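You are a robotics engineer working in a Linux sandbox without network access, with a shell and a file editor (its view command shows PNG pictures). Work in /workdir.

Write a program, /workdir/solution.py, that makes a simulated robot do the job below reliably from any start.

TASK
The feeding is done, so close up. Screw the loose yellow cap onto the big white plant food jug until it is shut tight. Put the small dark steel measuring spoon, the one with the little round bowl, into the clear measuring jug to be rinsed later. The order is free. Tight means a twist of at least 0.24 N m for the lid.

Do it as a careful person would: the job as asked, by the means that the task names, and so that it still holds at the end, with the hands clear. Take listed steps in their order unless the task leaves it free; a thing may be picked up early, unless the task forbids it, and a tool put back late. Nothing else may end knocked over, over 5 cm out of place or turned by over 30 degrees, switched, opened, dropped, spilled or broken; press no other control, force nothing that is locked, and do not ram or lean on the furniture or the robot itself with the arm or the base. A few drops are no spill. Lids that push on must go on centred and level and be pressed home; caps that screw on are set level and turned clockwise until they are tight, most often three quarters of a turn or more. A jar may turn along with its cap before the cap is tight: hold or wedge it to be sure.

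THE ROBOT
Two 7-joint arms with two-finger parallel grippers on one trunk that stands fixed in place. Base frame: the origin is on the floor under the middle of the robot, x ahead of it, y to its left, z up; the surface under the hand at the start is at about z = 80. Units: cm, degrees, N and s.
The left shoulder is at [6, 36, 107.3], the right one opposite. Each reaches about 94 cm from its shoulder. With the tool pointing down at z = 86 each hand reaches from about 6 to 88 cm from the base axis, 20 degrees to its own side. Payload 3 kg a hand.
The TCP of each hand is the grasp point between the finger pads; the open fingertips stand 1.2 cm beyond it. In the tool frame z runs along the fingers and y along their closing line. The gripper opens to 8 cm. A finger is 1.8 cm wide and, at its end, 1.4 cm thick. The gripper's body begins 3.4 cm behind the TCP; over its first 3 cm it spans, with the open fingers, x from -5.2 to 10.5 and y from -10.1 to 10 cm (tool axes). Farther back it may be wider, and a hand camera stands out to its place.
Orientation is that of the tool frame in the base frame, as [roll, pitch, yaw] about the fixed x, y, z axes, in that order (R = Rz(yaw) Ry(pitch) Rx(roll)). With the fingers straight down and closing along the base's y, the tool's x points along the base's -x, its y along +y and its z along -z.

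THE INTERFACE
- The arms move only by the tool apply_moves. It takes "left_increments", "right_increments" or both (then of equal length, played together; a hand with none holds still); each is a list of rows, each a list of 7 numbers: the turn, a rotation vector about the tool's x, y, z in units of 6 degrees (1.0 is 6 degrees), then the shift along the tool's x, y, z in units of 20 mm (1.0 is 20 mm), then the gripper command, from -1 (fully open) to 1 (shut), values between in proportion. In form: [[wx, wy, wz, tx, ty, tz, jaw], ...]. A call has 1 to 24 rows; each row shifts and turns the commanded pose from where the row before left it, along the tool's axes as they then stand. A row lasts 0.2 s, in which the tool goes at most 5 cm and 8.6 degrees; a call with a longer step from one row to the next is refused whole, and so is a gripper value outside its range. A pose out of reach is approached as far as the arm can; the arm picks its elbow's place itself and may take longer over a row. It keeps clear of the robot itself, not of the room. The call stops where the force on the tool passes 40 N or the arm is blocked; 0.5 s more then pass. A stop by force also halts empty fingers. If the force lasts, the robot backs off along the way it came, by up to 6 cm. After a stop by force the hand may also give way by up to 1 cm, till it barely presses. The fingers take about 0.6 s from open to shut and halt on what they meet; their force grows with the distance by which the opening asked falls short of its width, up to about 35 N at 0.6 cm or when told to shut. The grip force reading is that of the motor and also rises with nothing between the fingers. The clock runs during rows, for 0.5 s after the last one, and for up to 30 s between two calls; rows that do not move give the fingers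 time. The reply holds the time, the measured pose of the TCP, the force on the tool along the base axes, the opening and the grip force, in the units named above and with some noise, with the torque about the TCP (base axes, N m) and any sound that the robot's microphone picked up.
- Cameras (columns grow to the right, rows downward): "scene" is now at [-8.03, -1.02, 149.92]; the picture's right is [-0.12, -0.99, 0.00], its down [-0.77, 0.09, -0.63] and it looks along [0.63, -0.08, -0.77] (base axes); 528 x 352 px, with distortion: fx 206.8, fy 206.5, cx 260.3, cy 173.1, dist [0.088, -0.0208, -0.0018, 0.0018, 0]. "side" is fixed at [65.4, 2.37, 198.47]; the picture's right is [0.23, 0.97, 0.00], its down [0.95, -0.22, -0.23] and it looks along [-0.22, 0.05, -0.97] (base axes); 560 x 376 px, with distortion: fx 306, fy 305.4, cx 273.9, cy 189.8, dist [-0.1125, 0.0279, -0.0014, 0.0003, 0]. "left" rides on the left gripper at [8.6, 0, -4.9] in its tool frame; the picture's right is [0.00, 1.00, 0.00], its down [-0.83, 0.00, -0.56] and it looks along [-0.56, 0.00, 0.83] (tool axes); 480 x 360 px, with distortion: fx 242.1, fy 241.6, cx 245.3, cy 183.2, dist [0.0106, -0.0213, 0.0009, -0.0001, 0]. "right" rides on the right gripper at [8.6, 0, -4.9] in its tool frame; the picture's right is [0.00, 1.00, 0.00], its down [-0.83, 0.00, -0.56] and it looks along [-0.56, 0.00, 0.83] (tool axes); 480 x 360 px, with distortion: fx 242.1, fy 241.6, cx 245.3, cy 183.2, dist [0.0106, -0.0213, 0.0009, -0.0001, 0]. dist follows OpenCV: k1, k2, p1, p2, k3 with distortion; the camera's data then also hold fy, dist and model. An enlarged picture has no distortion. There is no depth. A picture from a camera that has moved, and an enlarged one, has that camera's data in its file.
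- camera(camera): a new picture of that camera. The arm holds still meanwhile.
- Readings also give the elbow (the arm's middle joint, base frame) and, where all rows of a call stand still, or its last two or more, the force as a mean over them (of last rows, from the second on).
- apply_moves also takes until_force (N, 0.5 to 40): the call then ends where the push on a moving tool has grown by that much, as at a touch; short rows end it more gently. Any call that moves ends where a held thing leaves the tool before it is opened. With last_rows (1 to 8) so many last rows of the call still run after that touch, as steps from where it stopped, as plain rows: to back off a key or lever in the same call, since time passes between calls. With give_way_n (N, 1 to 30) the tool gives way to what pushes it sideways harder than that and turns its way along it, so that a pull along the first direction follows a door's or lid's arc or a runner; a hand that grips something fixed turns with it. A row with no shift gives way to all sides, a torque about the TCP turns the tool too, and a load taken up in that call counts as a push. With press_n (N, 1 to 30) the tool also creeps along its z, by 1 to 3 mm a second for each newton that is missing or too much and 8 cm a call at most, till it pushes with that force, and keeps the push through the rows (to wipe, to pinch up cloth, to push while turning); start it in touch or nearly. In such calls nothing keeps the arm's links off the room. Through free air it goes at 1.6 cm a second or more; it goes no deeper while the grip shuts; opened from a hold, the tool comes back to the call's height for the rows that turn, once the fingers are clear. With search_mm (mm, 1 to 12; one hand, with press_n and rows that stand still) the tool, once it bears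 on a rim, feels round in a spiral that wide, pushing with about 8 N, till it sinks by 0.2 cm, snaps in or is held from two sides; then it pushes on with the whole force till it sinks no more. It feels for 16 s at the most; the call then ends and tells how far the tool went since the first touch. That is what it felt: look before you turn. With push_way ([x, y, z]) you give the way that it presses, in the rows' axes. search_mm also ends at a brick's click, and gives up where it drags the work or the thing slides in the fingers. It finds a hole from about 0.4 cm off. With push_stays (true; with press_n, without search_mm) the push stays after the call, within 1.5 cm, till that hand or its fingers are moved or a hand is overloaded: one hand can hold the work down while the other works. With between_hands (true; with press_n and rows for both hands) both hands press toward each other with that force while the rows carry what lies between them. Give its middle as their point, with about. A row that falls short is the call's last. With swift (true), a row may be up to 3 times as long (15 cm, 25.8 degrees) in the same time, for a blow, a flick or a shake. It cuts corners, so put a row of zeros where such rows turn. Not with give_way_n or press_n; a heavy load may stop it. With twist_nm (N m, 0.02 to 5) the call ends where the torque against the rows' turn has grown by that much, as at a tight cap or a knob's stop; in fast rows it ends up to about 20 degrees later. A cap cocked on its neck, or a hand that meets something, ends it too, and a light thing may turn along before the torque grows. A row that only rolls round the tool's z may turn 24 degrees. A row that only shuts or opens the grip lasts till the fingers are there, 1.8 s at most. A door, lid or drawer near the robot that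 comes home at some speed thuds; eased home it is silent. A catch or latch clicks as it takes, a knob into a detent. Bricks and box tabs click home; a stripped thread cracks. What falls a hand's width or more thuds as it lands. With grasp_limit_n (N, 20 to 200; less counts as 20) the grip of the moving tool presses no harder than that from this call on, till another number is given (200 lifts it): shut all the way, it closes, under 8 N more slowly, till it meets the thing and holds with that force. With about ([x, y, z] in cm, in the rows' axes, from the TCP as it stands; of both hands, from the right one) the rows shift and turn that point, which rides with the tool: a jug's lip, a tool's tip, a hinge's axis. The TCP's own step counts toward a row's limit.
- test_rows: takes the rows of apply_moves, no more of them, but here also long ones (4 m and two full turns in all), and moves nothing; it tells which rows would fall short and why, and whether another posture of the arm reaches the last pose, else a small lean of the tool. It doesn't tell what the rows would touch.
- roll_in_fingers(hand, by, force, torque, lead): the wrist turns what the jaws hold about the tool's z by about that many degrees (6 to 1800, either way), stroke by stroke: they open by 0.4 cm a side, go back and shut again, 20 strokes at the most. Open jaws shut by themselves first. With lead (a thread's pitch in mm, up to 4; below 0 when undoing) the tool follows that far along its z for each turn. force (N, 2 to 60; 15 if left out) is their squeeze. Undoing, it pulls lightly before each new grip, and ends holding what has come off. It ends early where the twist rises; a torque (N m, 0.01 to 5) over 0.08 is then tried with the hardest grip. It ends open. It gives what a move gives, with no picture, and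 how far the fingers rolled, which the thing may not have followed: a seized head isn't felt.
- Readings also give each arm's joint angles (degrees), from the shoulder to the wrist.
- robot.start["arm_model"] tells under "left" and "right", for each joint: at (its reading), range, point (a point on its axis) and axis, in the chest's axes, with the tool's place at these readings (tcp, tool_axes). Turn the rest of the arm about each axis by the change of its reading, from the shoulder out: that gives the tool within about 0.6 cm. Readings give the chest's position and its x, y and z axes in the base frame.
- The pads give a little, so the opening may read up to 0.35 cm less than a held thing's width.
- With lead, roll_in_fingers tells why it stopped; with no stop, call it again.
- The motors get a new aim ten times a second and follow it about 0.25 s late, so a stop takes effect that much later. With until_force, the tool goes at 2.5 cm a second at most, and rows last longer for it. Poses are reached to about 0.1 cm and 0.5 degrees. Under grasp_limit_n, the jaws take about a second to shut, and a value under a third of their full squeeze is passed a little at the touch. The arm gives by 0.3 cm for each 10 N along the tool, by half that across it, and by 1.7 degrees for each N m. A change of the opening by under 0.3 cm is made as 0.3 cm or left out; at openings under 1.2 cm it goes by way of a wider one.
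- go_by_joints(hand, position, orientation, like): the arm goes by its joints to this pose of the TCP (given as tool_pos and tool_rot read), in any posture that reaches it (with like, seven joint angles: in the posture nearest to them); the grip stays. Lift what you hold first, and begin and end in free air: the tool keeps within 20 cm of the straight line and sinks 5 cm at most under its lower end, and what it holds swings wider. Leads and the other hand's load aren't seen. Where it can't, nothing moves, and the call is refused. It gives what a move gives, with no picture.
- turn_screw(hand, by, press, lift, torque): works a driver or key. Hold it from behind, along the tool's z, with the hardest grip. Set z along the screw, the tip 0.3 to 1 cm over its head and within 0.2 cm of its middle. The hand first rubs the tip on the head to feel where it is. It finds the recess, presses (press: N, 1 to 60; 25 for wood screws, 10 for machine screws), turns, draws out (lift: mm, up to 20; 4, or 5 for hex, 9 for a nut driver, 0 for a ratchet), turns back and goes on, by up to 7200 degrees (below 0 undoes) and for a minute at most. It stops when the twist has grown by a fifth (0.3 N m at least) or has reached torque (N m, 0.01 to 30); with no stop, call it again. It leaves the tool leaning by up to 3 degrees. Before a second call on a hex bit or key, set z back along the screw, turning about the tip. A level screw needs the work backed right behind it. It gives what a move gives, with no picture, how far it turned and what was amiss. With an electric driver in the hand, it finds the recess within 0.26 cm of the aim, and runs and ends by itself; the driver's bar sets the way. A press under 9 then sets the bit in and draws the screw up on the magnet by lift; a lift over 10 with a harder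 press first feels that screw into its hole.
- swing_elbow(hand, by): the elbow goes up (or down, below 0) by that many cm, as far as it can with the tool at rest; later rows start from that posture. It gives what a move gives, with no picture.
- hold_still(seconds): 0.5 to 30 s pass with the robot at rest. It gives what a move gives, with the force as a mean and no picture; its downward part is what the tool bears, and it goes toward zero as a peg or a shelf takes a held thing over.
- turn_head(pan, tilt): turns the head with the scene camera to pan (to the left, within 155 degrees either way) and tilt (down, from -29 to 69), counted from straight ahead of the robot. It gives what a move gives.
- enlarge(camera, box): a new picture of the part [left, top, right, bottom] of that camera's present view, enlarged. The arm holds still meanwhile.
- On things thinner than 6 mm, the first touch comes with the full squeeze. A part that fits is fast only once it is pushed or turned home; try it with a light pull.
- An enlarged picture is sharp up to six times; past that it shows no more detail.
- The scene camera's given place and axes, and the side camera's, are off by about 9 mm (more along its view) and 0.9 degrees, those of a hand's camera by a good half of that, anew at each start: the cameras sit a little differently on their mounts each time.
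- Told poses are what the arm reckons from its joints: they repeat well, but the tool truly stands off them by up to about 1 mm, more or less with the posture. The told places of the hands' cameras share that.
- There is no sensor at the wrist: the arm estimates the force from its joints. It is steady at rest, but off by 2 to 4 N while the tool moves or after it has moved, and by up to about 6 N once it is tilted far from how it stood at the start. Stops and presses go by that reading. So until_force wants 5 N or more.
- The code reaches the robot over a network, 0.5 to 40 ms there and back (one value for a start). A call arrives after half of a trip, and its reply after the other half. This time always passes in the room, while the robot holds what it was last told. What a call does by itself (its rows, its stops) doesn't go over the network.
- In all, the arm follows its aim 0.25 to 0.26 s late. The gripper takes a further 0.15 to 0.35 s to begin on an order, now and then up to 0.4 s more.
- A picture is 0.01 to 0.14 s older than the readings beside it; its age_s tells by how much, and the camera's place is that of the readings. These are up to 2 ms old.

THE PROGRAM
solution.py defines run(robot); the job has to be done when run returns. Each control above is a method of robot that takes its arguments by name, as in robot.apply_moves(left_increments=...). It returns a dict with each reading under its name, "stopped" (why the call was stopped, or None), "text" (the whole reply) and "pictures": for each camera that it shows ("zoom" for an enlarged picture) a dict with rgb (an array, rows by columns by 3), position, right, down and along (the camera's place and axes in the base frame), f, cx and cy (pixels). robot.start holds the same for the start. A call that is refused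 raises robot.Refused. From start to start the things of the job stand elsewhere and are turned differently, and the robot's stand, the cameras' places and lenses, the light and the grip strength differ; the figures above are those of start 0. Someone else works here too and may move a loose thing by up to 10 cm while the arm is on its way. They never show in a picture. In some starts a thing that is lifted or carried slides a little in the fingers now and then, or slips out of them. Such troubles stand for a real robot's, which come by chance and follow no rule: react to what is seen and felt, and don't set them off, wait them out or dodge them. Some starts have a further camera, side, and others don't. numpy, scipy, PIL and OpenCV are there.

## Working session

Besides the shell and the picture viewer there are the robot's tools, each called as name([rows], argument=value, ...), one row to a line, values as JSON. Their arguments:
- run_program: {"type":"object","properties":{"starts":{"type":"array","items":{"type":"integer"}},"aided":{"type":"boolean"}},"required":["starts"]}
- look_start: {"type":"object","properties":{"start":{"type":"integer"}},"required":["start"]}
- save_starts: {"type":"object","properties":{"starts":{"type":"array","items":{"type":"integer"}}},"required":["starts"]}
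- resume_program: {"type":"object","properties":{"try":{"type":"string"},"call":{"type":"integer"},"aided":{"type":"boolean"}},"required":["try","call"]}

Start 0 reads:
time: 0.0
left_tool_pos: [56.63, 32.82, 134.65]
left_tool_rot: [180.0, 0.0, 179.9]
left_force: [0.0, 0.0, 0.0]
left_wrist_torque: [0.0, 0.0, 0.0]
left_width: 7.99
left_grasp_force: 0.1
left_joint angles: [2.8, -4.0, 0.8, 82.1, 0.1, 101.9, 3.4]
left_elbow: [11.98, 35.59, 139.41]
right_tool_pos: [47.68, -9.0, 127.62]
right_tool_rot: [-180.0, 0.0, -180.0]
right_force: [0.0, 0.0, 0.0]
right_wrist_torque: [0.0, 0.0, 0.0]
right_width: 7.99
right_grasp_force: 0.2
right_joint angles: [25.5, -10.3, 6.6, 99.9, 1.2, 90.3, 32.0]
right_elbow: [7.8, -34.11, 139.91]
chest position: [0.0, 0.01, 107.29]
chest axes: [[1.0, -0.0002, 0.0], [0.0002, 1.0, 0.0], [0.0, 0.0, 1.0]]
head pan, tilt: [-7.0, 50.8]
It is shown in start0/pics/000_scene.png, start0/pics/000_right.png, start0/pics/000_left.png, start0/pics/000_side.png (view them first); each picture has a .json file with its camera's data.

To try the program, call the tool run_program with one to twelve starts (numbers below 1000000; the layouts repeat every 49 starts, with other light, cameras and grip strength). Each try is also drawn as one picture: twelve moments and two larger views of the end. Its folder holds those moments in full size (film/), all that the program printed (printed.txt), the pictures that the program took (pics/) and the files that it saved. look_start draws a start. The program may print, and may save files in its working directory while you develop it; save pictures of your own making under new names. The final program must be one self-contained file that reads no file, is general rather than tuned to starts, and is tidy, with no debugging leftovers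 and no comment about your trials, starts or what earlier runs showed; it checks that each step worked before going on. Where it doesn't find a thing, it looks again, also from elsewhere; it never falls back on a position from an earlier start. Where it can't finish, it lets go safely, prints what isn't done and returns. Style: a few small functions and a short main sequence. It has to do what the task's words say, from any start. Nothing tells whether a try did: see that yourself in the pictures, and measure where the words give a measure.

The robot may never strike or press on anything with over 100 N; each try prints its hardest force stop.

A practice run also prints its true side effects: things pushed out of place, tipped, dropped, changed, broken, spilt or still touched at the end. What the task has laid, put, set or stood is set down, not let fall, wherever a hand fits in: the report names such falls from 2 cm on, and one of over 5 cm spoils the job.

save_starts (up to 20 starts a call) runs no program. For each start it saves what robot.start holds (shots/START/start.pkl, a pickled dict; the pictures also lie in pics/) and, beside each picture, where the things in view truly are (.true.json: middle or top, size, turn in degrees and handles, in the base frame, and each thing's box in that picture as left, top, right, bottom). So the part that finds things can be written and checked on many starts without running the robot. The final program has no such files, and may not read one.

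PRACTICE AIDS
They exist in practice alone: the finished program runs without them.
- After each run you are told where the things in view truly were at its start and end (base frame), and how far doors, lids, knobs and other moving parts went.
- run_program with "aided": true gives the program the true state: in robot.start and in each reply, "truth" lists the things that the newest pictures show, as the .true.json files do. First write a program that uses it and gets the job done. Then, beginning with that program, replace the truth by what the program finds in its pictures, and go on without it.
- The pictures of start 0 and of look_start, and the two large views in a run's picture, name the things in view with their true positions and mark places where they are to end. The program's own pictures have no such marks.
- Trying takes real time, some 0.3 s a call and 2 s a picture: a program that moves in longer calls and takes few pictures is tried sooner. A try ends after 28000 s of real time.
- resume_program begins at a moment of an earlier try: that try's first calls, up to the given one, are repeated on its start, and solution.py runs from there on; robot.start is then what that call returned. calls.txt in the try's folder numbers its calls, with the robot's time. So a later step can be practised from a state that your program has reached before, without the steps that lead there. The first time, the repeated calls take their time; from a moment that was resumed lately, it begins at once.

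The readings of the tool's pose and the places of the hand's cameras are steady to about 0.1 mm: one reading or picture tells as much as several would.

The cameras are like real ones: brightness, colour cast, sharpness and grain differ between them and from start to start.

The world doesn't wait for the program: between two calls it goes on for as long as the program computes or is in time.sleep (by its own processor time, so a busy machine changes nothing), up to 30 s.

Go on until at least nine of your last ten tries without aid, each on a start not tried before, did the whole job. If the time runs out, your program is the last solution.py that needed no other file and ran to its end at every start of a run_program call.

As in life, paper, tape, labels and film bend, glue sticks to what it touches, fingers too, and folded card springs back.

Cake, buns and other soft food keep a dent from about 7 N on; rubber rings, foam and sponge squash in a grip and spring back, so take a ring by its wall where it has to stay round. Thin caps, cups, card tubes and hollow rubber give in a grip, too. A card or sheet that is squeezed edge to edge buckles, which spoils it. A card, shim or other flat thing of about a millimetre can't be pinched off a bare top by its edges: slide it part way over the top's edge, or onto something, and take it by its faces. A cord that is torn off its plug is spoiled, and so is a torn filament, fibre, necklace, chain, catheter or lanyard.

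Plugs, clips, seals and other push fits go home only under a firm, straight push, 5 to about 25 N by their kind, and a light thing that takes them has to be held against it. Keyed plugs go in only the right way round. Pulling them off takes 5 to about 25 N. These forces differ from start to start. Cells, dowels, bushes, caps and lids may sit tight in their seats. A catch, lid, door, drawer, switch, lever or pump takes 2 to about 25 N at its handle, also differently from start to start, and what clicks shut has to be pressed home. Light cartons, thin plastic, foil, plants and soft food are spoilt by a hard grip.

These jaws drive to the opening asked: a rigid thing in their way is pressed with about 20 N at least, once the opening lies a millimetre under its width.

```bash
cd /workdir; ls -laR . | head -50; cat start0/pics/*.json; nproc; python3 -c "import sys; print(sys.version)"; pip list 2>/dev/null
```

```text
.:
total 16
drwxr-xr-x  4 agent agent 4096 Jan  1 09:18 .
drwxr-xr-x 22 root  root  4096 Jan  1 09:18 ..
drwxr-xr-x  2 agent agent 4096 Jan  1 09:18 pics
drwxr-xr-x  3 agent agent 4096 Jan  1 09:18 start0

./pics:
total 8
drwxr-xr-x 2 agent agent 4096 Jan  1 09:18 .
drwxr-xr-x 4 agent agent 4096 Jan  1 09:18 ..

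./start0:
total 12
drwxr-xr-x 3 agent agent 4096 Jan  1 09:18 .
drwxr-xr-x 4 agent agent 4096 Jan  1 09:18 ..
drwxr-xr-x 2 agent agent 4096 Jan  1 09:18 pics

./start0/pics:
total 1188
drwxr-xr-x 2 agent agent   4096 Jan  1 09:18 .
drwxr-xr-x 3 agent agent   4096 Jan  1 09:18 ..
-rw-r--r-- 1 agent agent    273 Jan  1  1970 000_left.json
-rw-r--r-- 1 agent agent 319365 Jan  1  1970 000_left.png
-rw-r--r-- 1 agent agent    269 Jan  1  1970 000_right.json
-rw-r--r-- 1 agent agent 271958 Jan  1  1970 000_right.png
-rw-r--r-- 1 agent agent    275 Jan  1  1970 000_scene.json
-rw-r--r-- 1 agent agent 265992 Jan  1  1970 000_scene.png
-rw-r--r-- 1 agent agent    272 Jan  1  1970 000_side.json
-rw-r--r-- 1 agent agent 329555 Jan  1  1970 000_side.png
{"position": [48.03, 32.81, 139.56], "right": [0.0016, 1.0, 0.0002], "down": [0.8267, -0.0014, 0.5626], "along": [0.5626, -0.0007, -0.8267], "f": 242.1, "cx": 245.3, "cy": 183.2, "fy": 241.6, "dist": [0.0106, -0.0213, 0.0009, -0.0001, 0], "model": "radial", "age_s": 0.109}{"position": [39.14, -9.03, 132.52], "right": [0.0006, 1.0, 0.0005], "down": [0.8265, -0.0008, 0.563], "along": [0.563, 0.0001, -0.8265], "f": 242.1, "cx": 245.3, "cy": 183.2, "fy": 241.6, "dist": [0.0106, -0.0213, 0.0009, -0.0001, 0], "model": "radial", "age_s": 0.13}{"position": [-8.03, -1.02, 149.92], "right": [-0.1219, -0.9925, 0.0], "down": [-0.7689, 0.0945, -0.6324], "along": [0.6277, -0.0771, -0.7747], "f": 206.8, "cx": 260.3, "cy": 173.1, "fy": 206.5, "dist": [0.088, -0.0208, -0.0018, 0.0018, 0], "model": "radial", "age_s": 0.106}{"position": [65.4, 2.37, 198.47], "right": [0.2296, 0.9733, 0.0], "down": [0.9477, -0.2235, -0.2279], "along": [-0.2218, 0.0523, -0.9737], "f": 306.0, "cx": 273.9, "cy": 189.8, "fy": 305.4, "dist": [-0.1125, 0.0279, -0.0014, 0.0003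, 0], "model": "radial", "age_s": 0.117}2
3.13.15 (main, Aug  5 2026, 12:25:43) [GCC 15.3.0]
```

View /workdir/start0/pics/000_scene.png

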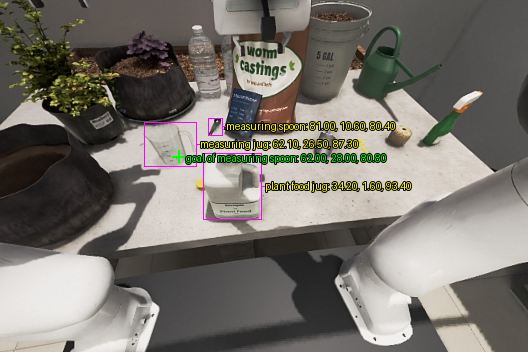

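View /workdir/start0/pics/000_right.png

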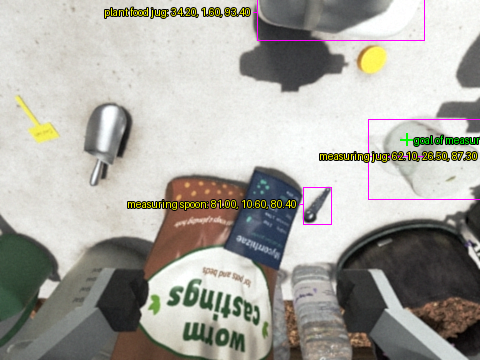

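View /workdir/start0/pics/000_left.png

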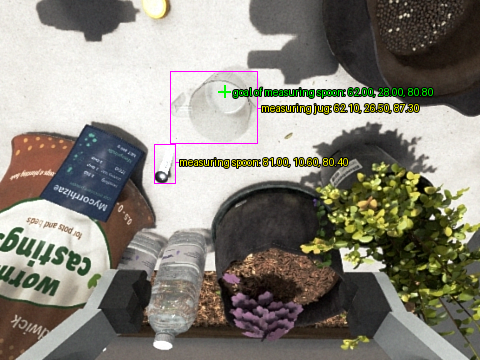

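View /workdir/start0/pics/000_side.png

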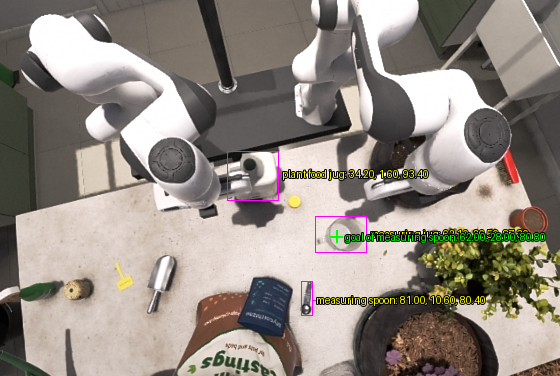

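save_starts(starts=[0,1,2,3,4,5,6,7,8,9,10,11,12,13,14,15,16,17,18,19])

```text
shots/0: start.pkl, pics/000_scene.true.json, pics/000_right.true.json, pics/000_left.true.json, pics/000_side.true.json
shots/1: start.pkl, pics/000_scene.true.json, pics/000_right.true.json, pics/000_left.true.json, pics/000_side.true.json
shots/2: start.pkl, pics/000_scene.true.json, pics/000_right.true.json, pics/000_left.true.json, pics/000_side.true.json
shots/3: start.pkl, pics/000_scene.true.json, pics/000_right.true.json, pics/000_left.true.json, pics/000_side.true.json
shots/4: start.pkl, pics/000_scene.true.json, pics/000_right.true.json, pics/000_left.true.json, pics/000_side.true.json
shots/5: start.pkl, pics/000_scene.true.json, pics/000_right.true.json, pics/000_left.true.json, pics/000_side.true.json
shots/6: start.pkl, pics/000_scene.true.json, pics/000_right.true.json, pics/000_left.true.json, pics/000_side.true.json
shots/7: start.pkl, pics/000_scene.true.json, pics/000_right.true.json, pics/000_left.true.json, pics/000_side.true.json
shots/8: start.pkl, pics/000_scene.true.json, pics/000_right.true.json, pics/000_left.true.json, pics/000_side.true.json
shots/9: start.pkl, pics/000_scene.true.json, pics/000_right.true.json, pics/000_left.true.json, pics/000_side.true.json
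shots/10: start.pkl, pics/000_scene.true.json, pics/000_right.true.json, pics/000_left.true.json, pics/000_side.true.json
shots/11: start.pkl, pics/000_scene.true.json, pics/000_right.true.json, pics/000_left.true.json, pics/000_side.true.json
shots/12: start.pkl, pics/000_scene.true.json, pics/000_right.true.json, pics/000_left.true.json, pics/000_side.true.json
shots/13: start.pkl, pics/000_scene.true.json, pics/000_right.true.json, pics/000_left.true.json, pics/000_side.true.json
shots/14: start.pkl, pics/000_scene.true.json, pics/000_right.true.json, pics/000_left.true.json, pics/000_side.true.json
shots/15: start.pkl, pics/000_scene.true.json, pics/000_right.true.json, pics/000_left.true.json, pics/000_side.true.json
shots/16: start.pkl, pics/000_scene.true.json, pics/000_right.true.json, pics/000_left.true.json, pics/000_side.true.json
shots/17: start.pkl, pics/000_scene.true.json, pics/000_right.true.json, pics/000_left.true.json, pics/000_side.true.json
shots/18: start.pkl, pics/000_scene.true.json, pics/000_right.true.json, pics/000_left.true.json, pics/000_side.true.json
shots/19: start.pkl, pics/000_scene.true.json, pics/000_right.true.json, pics/000_left.true.json, pics/000_side.true.json
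```

save_starts(starts=[20,21,22,23,24,25,26,27,28,29,30,31,32,33,34,35,36,37,38,39])

```text
shots/20: start.pkl, pics/000_scene.true.json, pics/000_right.true.json, pics/000_left.true.json, pics/000_side.true.json
shots/21: start.pkl, pics/000_scene.true.json, pics/000_right.true.json, pics/000_left.true.json, pics/000_side.true.json
shots/22: start.pkl, pics/000_scene.true.json, pics/000_right.true.json, pics/000_left.true.json, pics/000_side.true.json
shots/23: start.pkl, pics/000_scene.true.json, pics/000_right.true.json, pics/000_left.true.json, pics/000_side.true.json
shots/24: start.pkl, pics/000_scene.true.json, pics/000_right.true.json, pics/000_left.true.json, pics/000_side.true.json
shots/25: start.pkl, pics/000_scene.true.json, pics/000_right.true.json, pics/000_left.true.json, pics/000_side.true.json
shots/26: start.pkl, pics/000_scene.true.json, pics/000_right.true.json, pics/000_left.true.json, pics/000_side.true.json
shots/27: start.pkl, pics/000_scene.true.json, pics/000_right.true.json, pics/000_left.true.json, pics/000_side.true.json
shots/28: start.pkl, pics/000_scene.true.json, pics/000_right.true.json, pics/000_left.true.json, pics/000_side.true.json
shots/29: start.pkl, pics/000_scene.true.json, pics/000_right.true.json, pics/000_left.true.json, pics/000_side.true.json
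shots/30: start.pkl, pics/000_scene.true.json, pics/000_right.true.json, pics/000_left.true.json, pics/000_side.true.json
shots/31: start.pkl, pics/000_scene.true.json, pics/000_right.true.json, pics/000_left.true.json, pics/000_side.true.json
shots/32: start.pkl, pics/000_scene.true.json, pics/000_right.true.json, pics/000_left.true.json, pics/000_side.true.json
shots/33: start.pkl, pics/000_scene.true.json, pics/000_right.true.json, pics/000_left.true.json, pics/000_side.true.json
shots/34: start.pkl, pics/000_scene.true.json, pics/000_right.true.json, pics/000_left.true.json, pics/000_side.true.json
shots/35: start.pkl, pics/000_scene.true.json, pics/000_right.true.json, pics/000_left.true.json, pics/000_side.true.json
shots/36: start.pkl, pics/000_scene.true.json, pics/000_right.true.json, pics/000_left.true.json, pics/000_side.true.json
shots/37: start.pkl, pics/000_scene.true.json, pics/000_right.true.json, pics/000_left.true.json, pics/000_side.true.json
shots/38: start.pkl, pics/000_scene.true.json, pics/000_right.true.json, pics/000_left.true.json, pics/000_side.true.json
shots/39: start.pkl, pics/000_scene.true.json, pics/000_right.true.json, pics/000_left.true.json, pics/000_side.true.json
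```

```bash
cd /workdir; ls shots/0 shots/0/pics; cat shots/0/pics/000_scene.true.json; echo; cat shots/0/pics/000_side.true.json; python3 -c "
import pickle
d=pickle.load(open('shots/0/start.pkl','rb'))
for k,v in d.items():
    if k=='pictures':
        for c,p in v.items():
            print(c,{a:(b if a!='rgb' else b.shape) for a,b in p.items()})
    else: print(k,repr(v))
"; python3 -c "
import numpy,scipy,cv2,PIL;print(numpy.__version__,scipy.__version__,cv2.__version__,PIL.__version__)"; python3 -c "import matplotlib"; python3 -c "import torch"; python3 -c "import sklearn"; free -g; which gcc g++ cc
```

```text
shots/0:
pics
start.pkl

shots/0/pics:
000_left.json
000_left.png
000_left.true.json
000_right.json
000_right.png
000_right.true.json
000_scene.json
000_scene.png
000_scene.true.json
000_side.json
000_side.png
000_side.true.json
{"time_s": 0.0, "things": [{"name": "plant food jug", "centre": [34.2, 1.6, 93.4], "size": [17.0, 11.8, 26.8], "yaw": -97.0, "tilt": 0, "foot_top_z": [80.0, 106.8], "handles": [[33.4, -5.3, 97.1]], "box": [203, 153, 261, 219]}, {"name": "measuring spoon", "centre": [81.0, 10.6, 80.4], "size": [12.2, 3.9, 1.9], "yaw": -25.0, "tilt": 10, "foot_top_z": [78.4, 82.5], "box": [208, 118, 222, 135]}, {"name": "measuring jug", "centre": [62.1, 26.5, 87.3], "size": [17.3, 12.0, 14.5], "yaw": -90.0, "tilt": 1, "foot_top_z": [80.0, 94.7], "handles": [[62.1, 18.5, 88.0]], "box": [144, 122, 196, 166]}]}
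{"time_s": 0.0, "things": [{"name": "plant food jug", "centre": [34.2, 1.6, 93.4], "size": [17.0, 11.8, 26.8], "yaw": -97.0, "tilt": 0, "foot_top_z": [80.0, 106.8], "handles": [[33.4, -5.3, 97.1]], "box": [227, 151, 278, 200]}, {"name": "measuring spoon", "centre": [81.0, 10.6, 80.4], "size": [12.2, 3.9, 1.9], "yaw": -25.0, "tilt": 10, "foot_top_z": [78.4, 82.5], "box": [301, 281, 312, 315]}, {"name": "measuring jug", "centre": [62.1, 26.5, 87.3], "size": [17.3, 12.0, 14.5], "yaw": -90.0, "tilt": 1, "foot_top_z": [80.0, 94.7], "handles": [[62.1, 18.5, 88.0]], "box": [315, 216, 366, 252]}]}stopped None
text 'time: 0.0\nleft_tool_pos: [56.63, 32.82, 134.65]\nleft_tool_rot: [180.0, 0.0, 179.9]\nleft_force: [0.0, 0.0, 0.0]\nleft_wrist_torque: [0.0, 0.0, 0.0]\nleft_width: 7.99\nleft_grasp_force: 0.1\nleft_joint angles: [2.8, -4.0, 0.8, 82.1, 0.1, 101.9, 3.4]\nleft_elbow: [11.98, 35.59, 139.41]\nright_tool_pos: [47.68, -9.0, 127.62]\nright_tool_rot: [-180.0, 0.0, -180.0]\nright_force: [0.0, 0.0, 0.0]\nright_wrist_torque: [0.0, 0.0, 0.0]\nright_width: 7.99\nright_grasp_force: 0.2\nright_joint angles: [25.5, -10.3, 6.6, 99.9, 1.2, 90.3, 32.0]\nright_elbow: [7.8, -34.11, 139.91]\nchest position: [0.0, 0.01, 107.29]\nchest axes: [[1.0, -0.0002, 0.0], [0.0002, 1.0, 0.0], [0.0, 0.0, 1.0]]\nhead pan, tilt: [-7.0, 50.8]'
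time 0.0
left_tool_pos [56.63, 32.82, 134.65]
left_tool_rot [180.0, 0.0, 179.9]
left_force [0.0, 0.0, 0.0]
left_wrist_torque [0.0, 0.0, 0.0]
left_width 7.99
left_grasp_force 0.1
left_joint angles [2.8, -4.0, 0.8, 82.1, 0.1, 101.9, 3.4]
left_elbow [11.98, 35.59, 139.41]
right_tool_pos [47.68, -9.0, 127.62]
right_tool_rot [-180.0, 0.0, -180.0]
right_force [0.0, 0.0, 0.0]
right_wrist_torque [0.0, 0.0, 0.0]
right_width 7.99
right_grasp_force 0.2
right_joint angles [25.5, -10.3, 6.6, 99.9, 1.2, 90.3, 32.0]
right_elbow [7.8, -34.11, 139.91]
chest position [0.0, 0.01, 107.29]
chest axes [[1.0, -0.0002, 0.0], [0.0002, 1.0, 0.0], [0.0, 0.0, 1.0]]
head pan, tilt [-7.0, 50.8]
scene {'position': array([ -8.03,  -1.02, 149.92]), 'right': array([-0.1219, -0.9925,  0.    ]), 'down': array([-0.7689,  0.0945, -0.6324]), 'along': array([ 0.6277, -0.0771, -0.7747]), 'f': 206.8, 'cx': 260.3, 'cy': 173.1, 'fy': 206.5, 'dist': array([ 0.088 , -0.0208, -0.0018,  0.0018,  0.    ]), 'model': 'radial', 'age_s': 0.106, 'rgb': (352, 528, 3)}
right {'position': array([ 39.14,  -9.03, 132.52]), 'right': array([6.e-04, 1.e+00, 5.e-04]), 'down': array([ 8.265e-01, -8.000e-04,  5.630e-01]), 'along': array([ 5.630e-01,  1.000e-04, -8.265e-01]), 'f': 242.1, 'cx': 245.3, 'cy': 183.2, 'fy': 241.6, 'dist': array([ 0.0106, -0.0213,  0.0009, -0.0001,  0.    ]), 'model': 'radial', 'age_s': 0.13, 'rgb': (360, 480, 3)}
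left {'position': array([ 48.03,  32.81, 139.56]), 'right': array([1.6e-03, 1.0e+00, 2.0e-04]), 'down': array([ 0.8267, -0.0014,  0.5626]), 'along': array([ 5.626e-01, -7.000e-04, -8.267e-01]), 'f': 242.1, 'cx': 245.3, 'cy': 183.2, 'fy': 241.6, 'dist': array([ 0.0106, -0.0213,  0.0009, -0.0001,  0.    ]), 'model': 'radial', 'age_s': 0.109, 'rgb': (360, 480, 3)}
side {'position': array([ 65.4 ,   2.37, 198.47]), 'right': array([0.2296, 0.9733, 0.    ]), 'down': array([ 0.9477, -0.2235, -0.2279]), 'along': array([-0.2218,  0.0523, -0.9737]), 'f': 306.0, 'cx': 273.9, 'cy': 189.8, 'fy': 305.4, 'dist': array([-0.1125,  0.0279, -0.0014,  0.0003,  0.    ]), 'model': 'radial', 'age_s': 0.117, 'rgb': (376, 560, 3)}
arm_model {'left': {'at': [2.76, -3.96, 0.76, 82.11, 0.07, 101.86, 3.44], 'range': [[-164.0, 164.0], [-99.0, 99.0], [-164.0, 164.0], [6.0, 174.0], [-164.0, 164.0], [-33.0, 179.0], [-209.0, 119.0]], 'point': [[6.0, 36.0, 0.0], [6.0, 36.0, 0.0], [3.82, 36.1, 31.52], [12.04, 35.6, 32.09], [47.86, 33.39, 48.05], [47.86, 33.39, 48.05], [56.64, 32.85, 37.35]], 'axis': [[0.0, 0.0, -1.0], [0.0481, 0.9988, 0.0], [0.0689, -0.0033, -0.9976], [0.0612, 0.9981, 0.0009], [-0.9768, 0.0601, -0.2053], [0.0614, 0.9981, -0.0002], [0.0002, 0.0002, 1.0]], 'slides': [False, False, False, False, False, False, False], 'tcp': [56.63, 32.84, 27.35], 'tool_axes': [[-1.0, 0.0015, 0.0002], [0.0015, 1.0, -0.0002], [-0.0002, -0.0002, -1.0]]}, 'right': {'at': [25.53, -10.28, 6.56, 99.88, 1.17, 90.33, 32.0], 'range': [[-164.0, 164.0], [-99.0, 99.0], [-164.0, 164.0], [6.0, 174.0], [-164.0, 164.0], [-33.0, 179.0], [-209.0, 119.0]], 'point': [[6.0, -36.0, 0.0], [6.0, -36.0, 0.0], [0.91, -38.43, 31.09], [7.78, -34.1, 32.56], [40.22, -13.64, 41.03], [40.22, -13.64, 41.03], [47.68, -8.98, 30.33]], 'axis': [[0.0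, 0.0, 1.0], [-0.431, 0.9023, 0.0], [-0.161, -0.0769, 0.9839], [-0.5296, 0.848, -0.0204], [0.8481, 0.5298, 0.0059], [-0.5298, 0.8481, 0.0001], [0.0001, 0.0001, -1.0]], 'slides': [False, False, False, False, False, False, False], 'tcp': [47.68, -8.98, 20.33], 'tool_axes': [[-1.0, 0.0002, -0.0001], [0.0002, 1.0, 0.0001], [0.0001, 0.0001, -1.0]]}}
2.3.5 1.16.1 4.12.0 12.3.0
               total        used        free      shared  buff/cache   available
Mem:               3           0           3           0           0           3
Swap:              0           0           0Traceback (most recent call last):
  File "<string>", line 1, in <module>
    import matplotlib
ModuleNotFoundError: No module named 'matplotlib'
Traceback (most recent call last):
  File "<string>", line 1, in <module>
    import torch
ModuleNotFoundError: No module named 'torch'
Traceback (most recent call last):
  File "<string>", line 1, in <module>
    import sklearn
ModuleNotFoundError: No module named 'sklearn'
which: no gcc in (/usr/local/sbin:/usr/local/bin:/usr/sbin:/usr/bin:/sbin:/bin)
which: no g++ in (/usr/local/sbin:/usr/local/bin:/usr/sbin:/usr/bin:/sbin:/bin)
which: no cc in (/usr/local/sbin:/usr/local/bin:/usr/sbin:/usr/bin:/sbin:/bin)
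```

save_starts(starts=[40,41,42,43,44,45,46,47,48])

```text
shots/40: start.pkl, pics/000_scene.true.json, pics/000_right.true.json, pics/000_left.true.json, pics/000_side.true.json
shots/41: start.pkl, pics/000_scene.true.json, pics/000_right.true.json, pics/000_left.true.json, pics/000_side.true.json
shots/42: start.pkl, pics/000_scene.true.json, pics/000_right.true.json, pics/000_left.true.json, pics/000_side.true.json
shots/43: start.pkl, pics/000_scene.true.json, pics/000_right.true.json, pics/000_left.true.json, pics/000_side.true.json
shots/44: start.pkl, pics/000_scene.true.json, pics/000_right.true.json, pics/000_left.true.json, pics/000_side.true.json
shots/45: start.pkl, pics/000_scene.true.json, pics/000_right.true.json, pics/000_left.true.json, pics/000_side.true.json
shots/46: start.pkl, pics/000_scene.true.json, pics/000_right.true.json, pics/000_left.true.json, pics/000_side.true.json
shots/47: start.pkl, pics/000_scene.true.json, pics/000_right.true.json, pics/000_left.true.json, pics/000_side.true.json
shots/48: start.pkl, pics/000_scene.true.json, pics/000_right.true.json, pics/000_left.true.json, pics/000_side.true.json
```

```bash
cd /workdir; mkdir -p dev; cat > dev/summ.py <<'E'
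import pickle,json,glob,os
for s in range(49):
    d=pickle.load(open(f'shots/{s}/start.pkl','rb'))
    th={}
    for f in glob.glob(f'shots/{s}/pics/*.true.json'):
        for t in json.load(open(f))['things']: th[t['name']]=t
    print(s,list(d['pictures']),'L',d['left_tool_pos'],d['left_tool_rot'],'R',d['right_tool_pos'],d['right_tool_rot'],d['chest position'],d['head pan, tilt'], d['pictures']['scene']['position'])
    for n,t in th.items(): print('     ',n,t['centre'],t['size'],t['yaw'],t['tilt'],t['foot_top_z'],t.get('handles'))
E
python3 dev/summ.py
```

```text
0 ['scene', 'right', 'left', 'side'] L [56.63, 32.82, 134.65] [180.0, 0.0, 179.9] R [47.68, -9.0, 127.62] [-180.0, 0.0, -180.0] [0.0, 0.01, 107.29] [-7.0, 50.8] [ -8.03  -1.02 149.92]
      plant food jug [34.2, 1.6, 93.4] [17.0, 11.8, 26.8] -97.0 0 [80.0, 106.8] [[33.4, -5.3, 97.1]]
      measuring spoon [81.0, 10.6, 80.4] [12.2, 3.9, 1.9] -25.0 10 [78.4, 82.5] None
      measuring jug [62.1, 26.5, 87.3] [17.3, 12.0, 14.5] -90.0 1 [80.0, 94.7] [[62.1, 18.5, 88.0]]
1 ['scene', 'right', 'left', 'side'] L [52.6, 11.71, 132.22] [-179.9, 0.1, 180.0] R [54.98, -27.38, 135.17] [180.0, 0.0, 180.0] [0.01, 0.01, 107.29] [-7.1, 53.6] [ -8.35  -1.   149.5 ]
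      plant food jug [30.1, -25.0, 93.4] [17.0, 11.8, 26.8] -112.0 0 [80.0, 106.8] [[27.5, -31.5, 97.1]]
      measuring spoon [76.0, 0.6, 80.4] [12.2, 3.9, 1.9] -25.0 10 [78.4, 82.5] None
      measuring jug [57.1, 16.5, 87.3] [17.3, 12.0, 14.5] -90.0 1 [80.0, 94.7] [[57.1, 8.5, 88.0]]
2 ['scene', 'right', 'left', 'side'] L [44.38, 19.62, 135.45] [-180.0, 0.0, -180.0] R [60.04, -29.56, 131.2] [-180.0, 0.0, -180.0] [-0.0, 0.03, 107.28] [-9.4, 34.5] [ -6.65  -1.61 152.53]
      plant food jug [51.3, -26.7, 93.4] [17.0, 11.8, 26.8] 113.0 0 [80.0, 106.8] [[48.6, -20.3, 97.1]]
      measuring spoon [81.0, 5.6, 80.4] [12.2, 3.9, 1.9] -25.0 10 [78.4, 82.5] None
      measuring jug [62.1, 21.5, 87.3] [17.3, 12.0, 14.5] -90.0 1 [80.0, 94.7] [[62.1, 13.5, 88.0]]Traceback (most recent call last):
  File "/workdir/dev/summ.py", line 8, in <module>
    for n,t in th.items(): print('     ',n,t['centre'],t['size'],t['yaw'],t['tilt'],t['foot_top_z'],t.get('handles'))
                                                       ~^^^^^^^^
KeyError: 'size'
```

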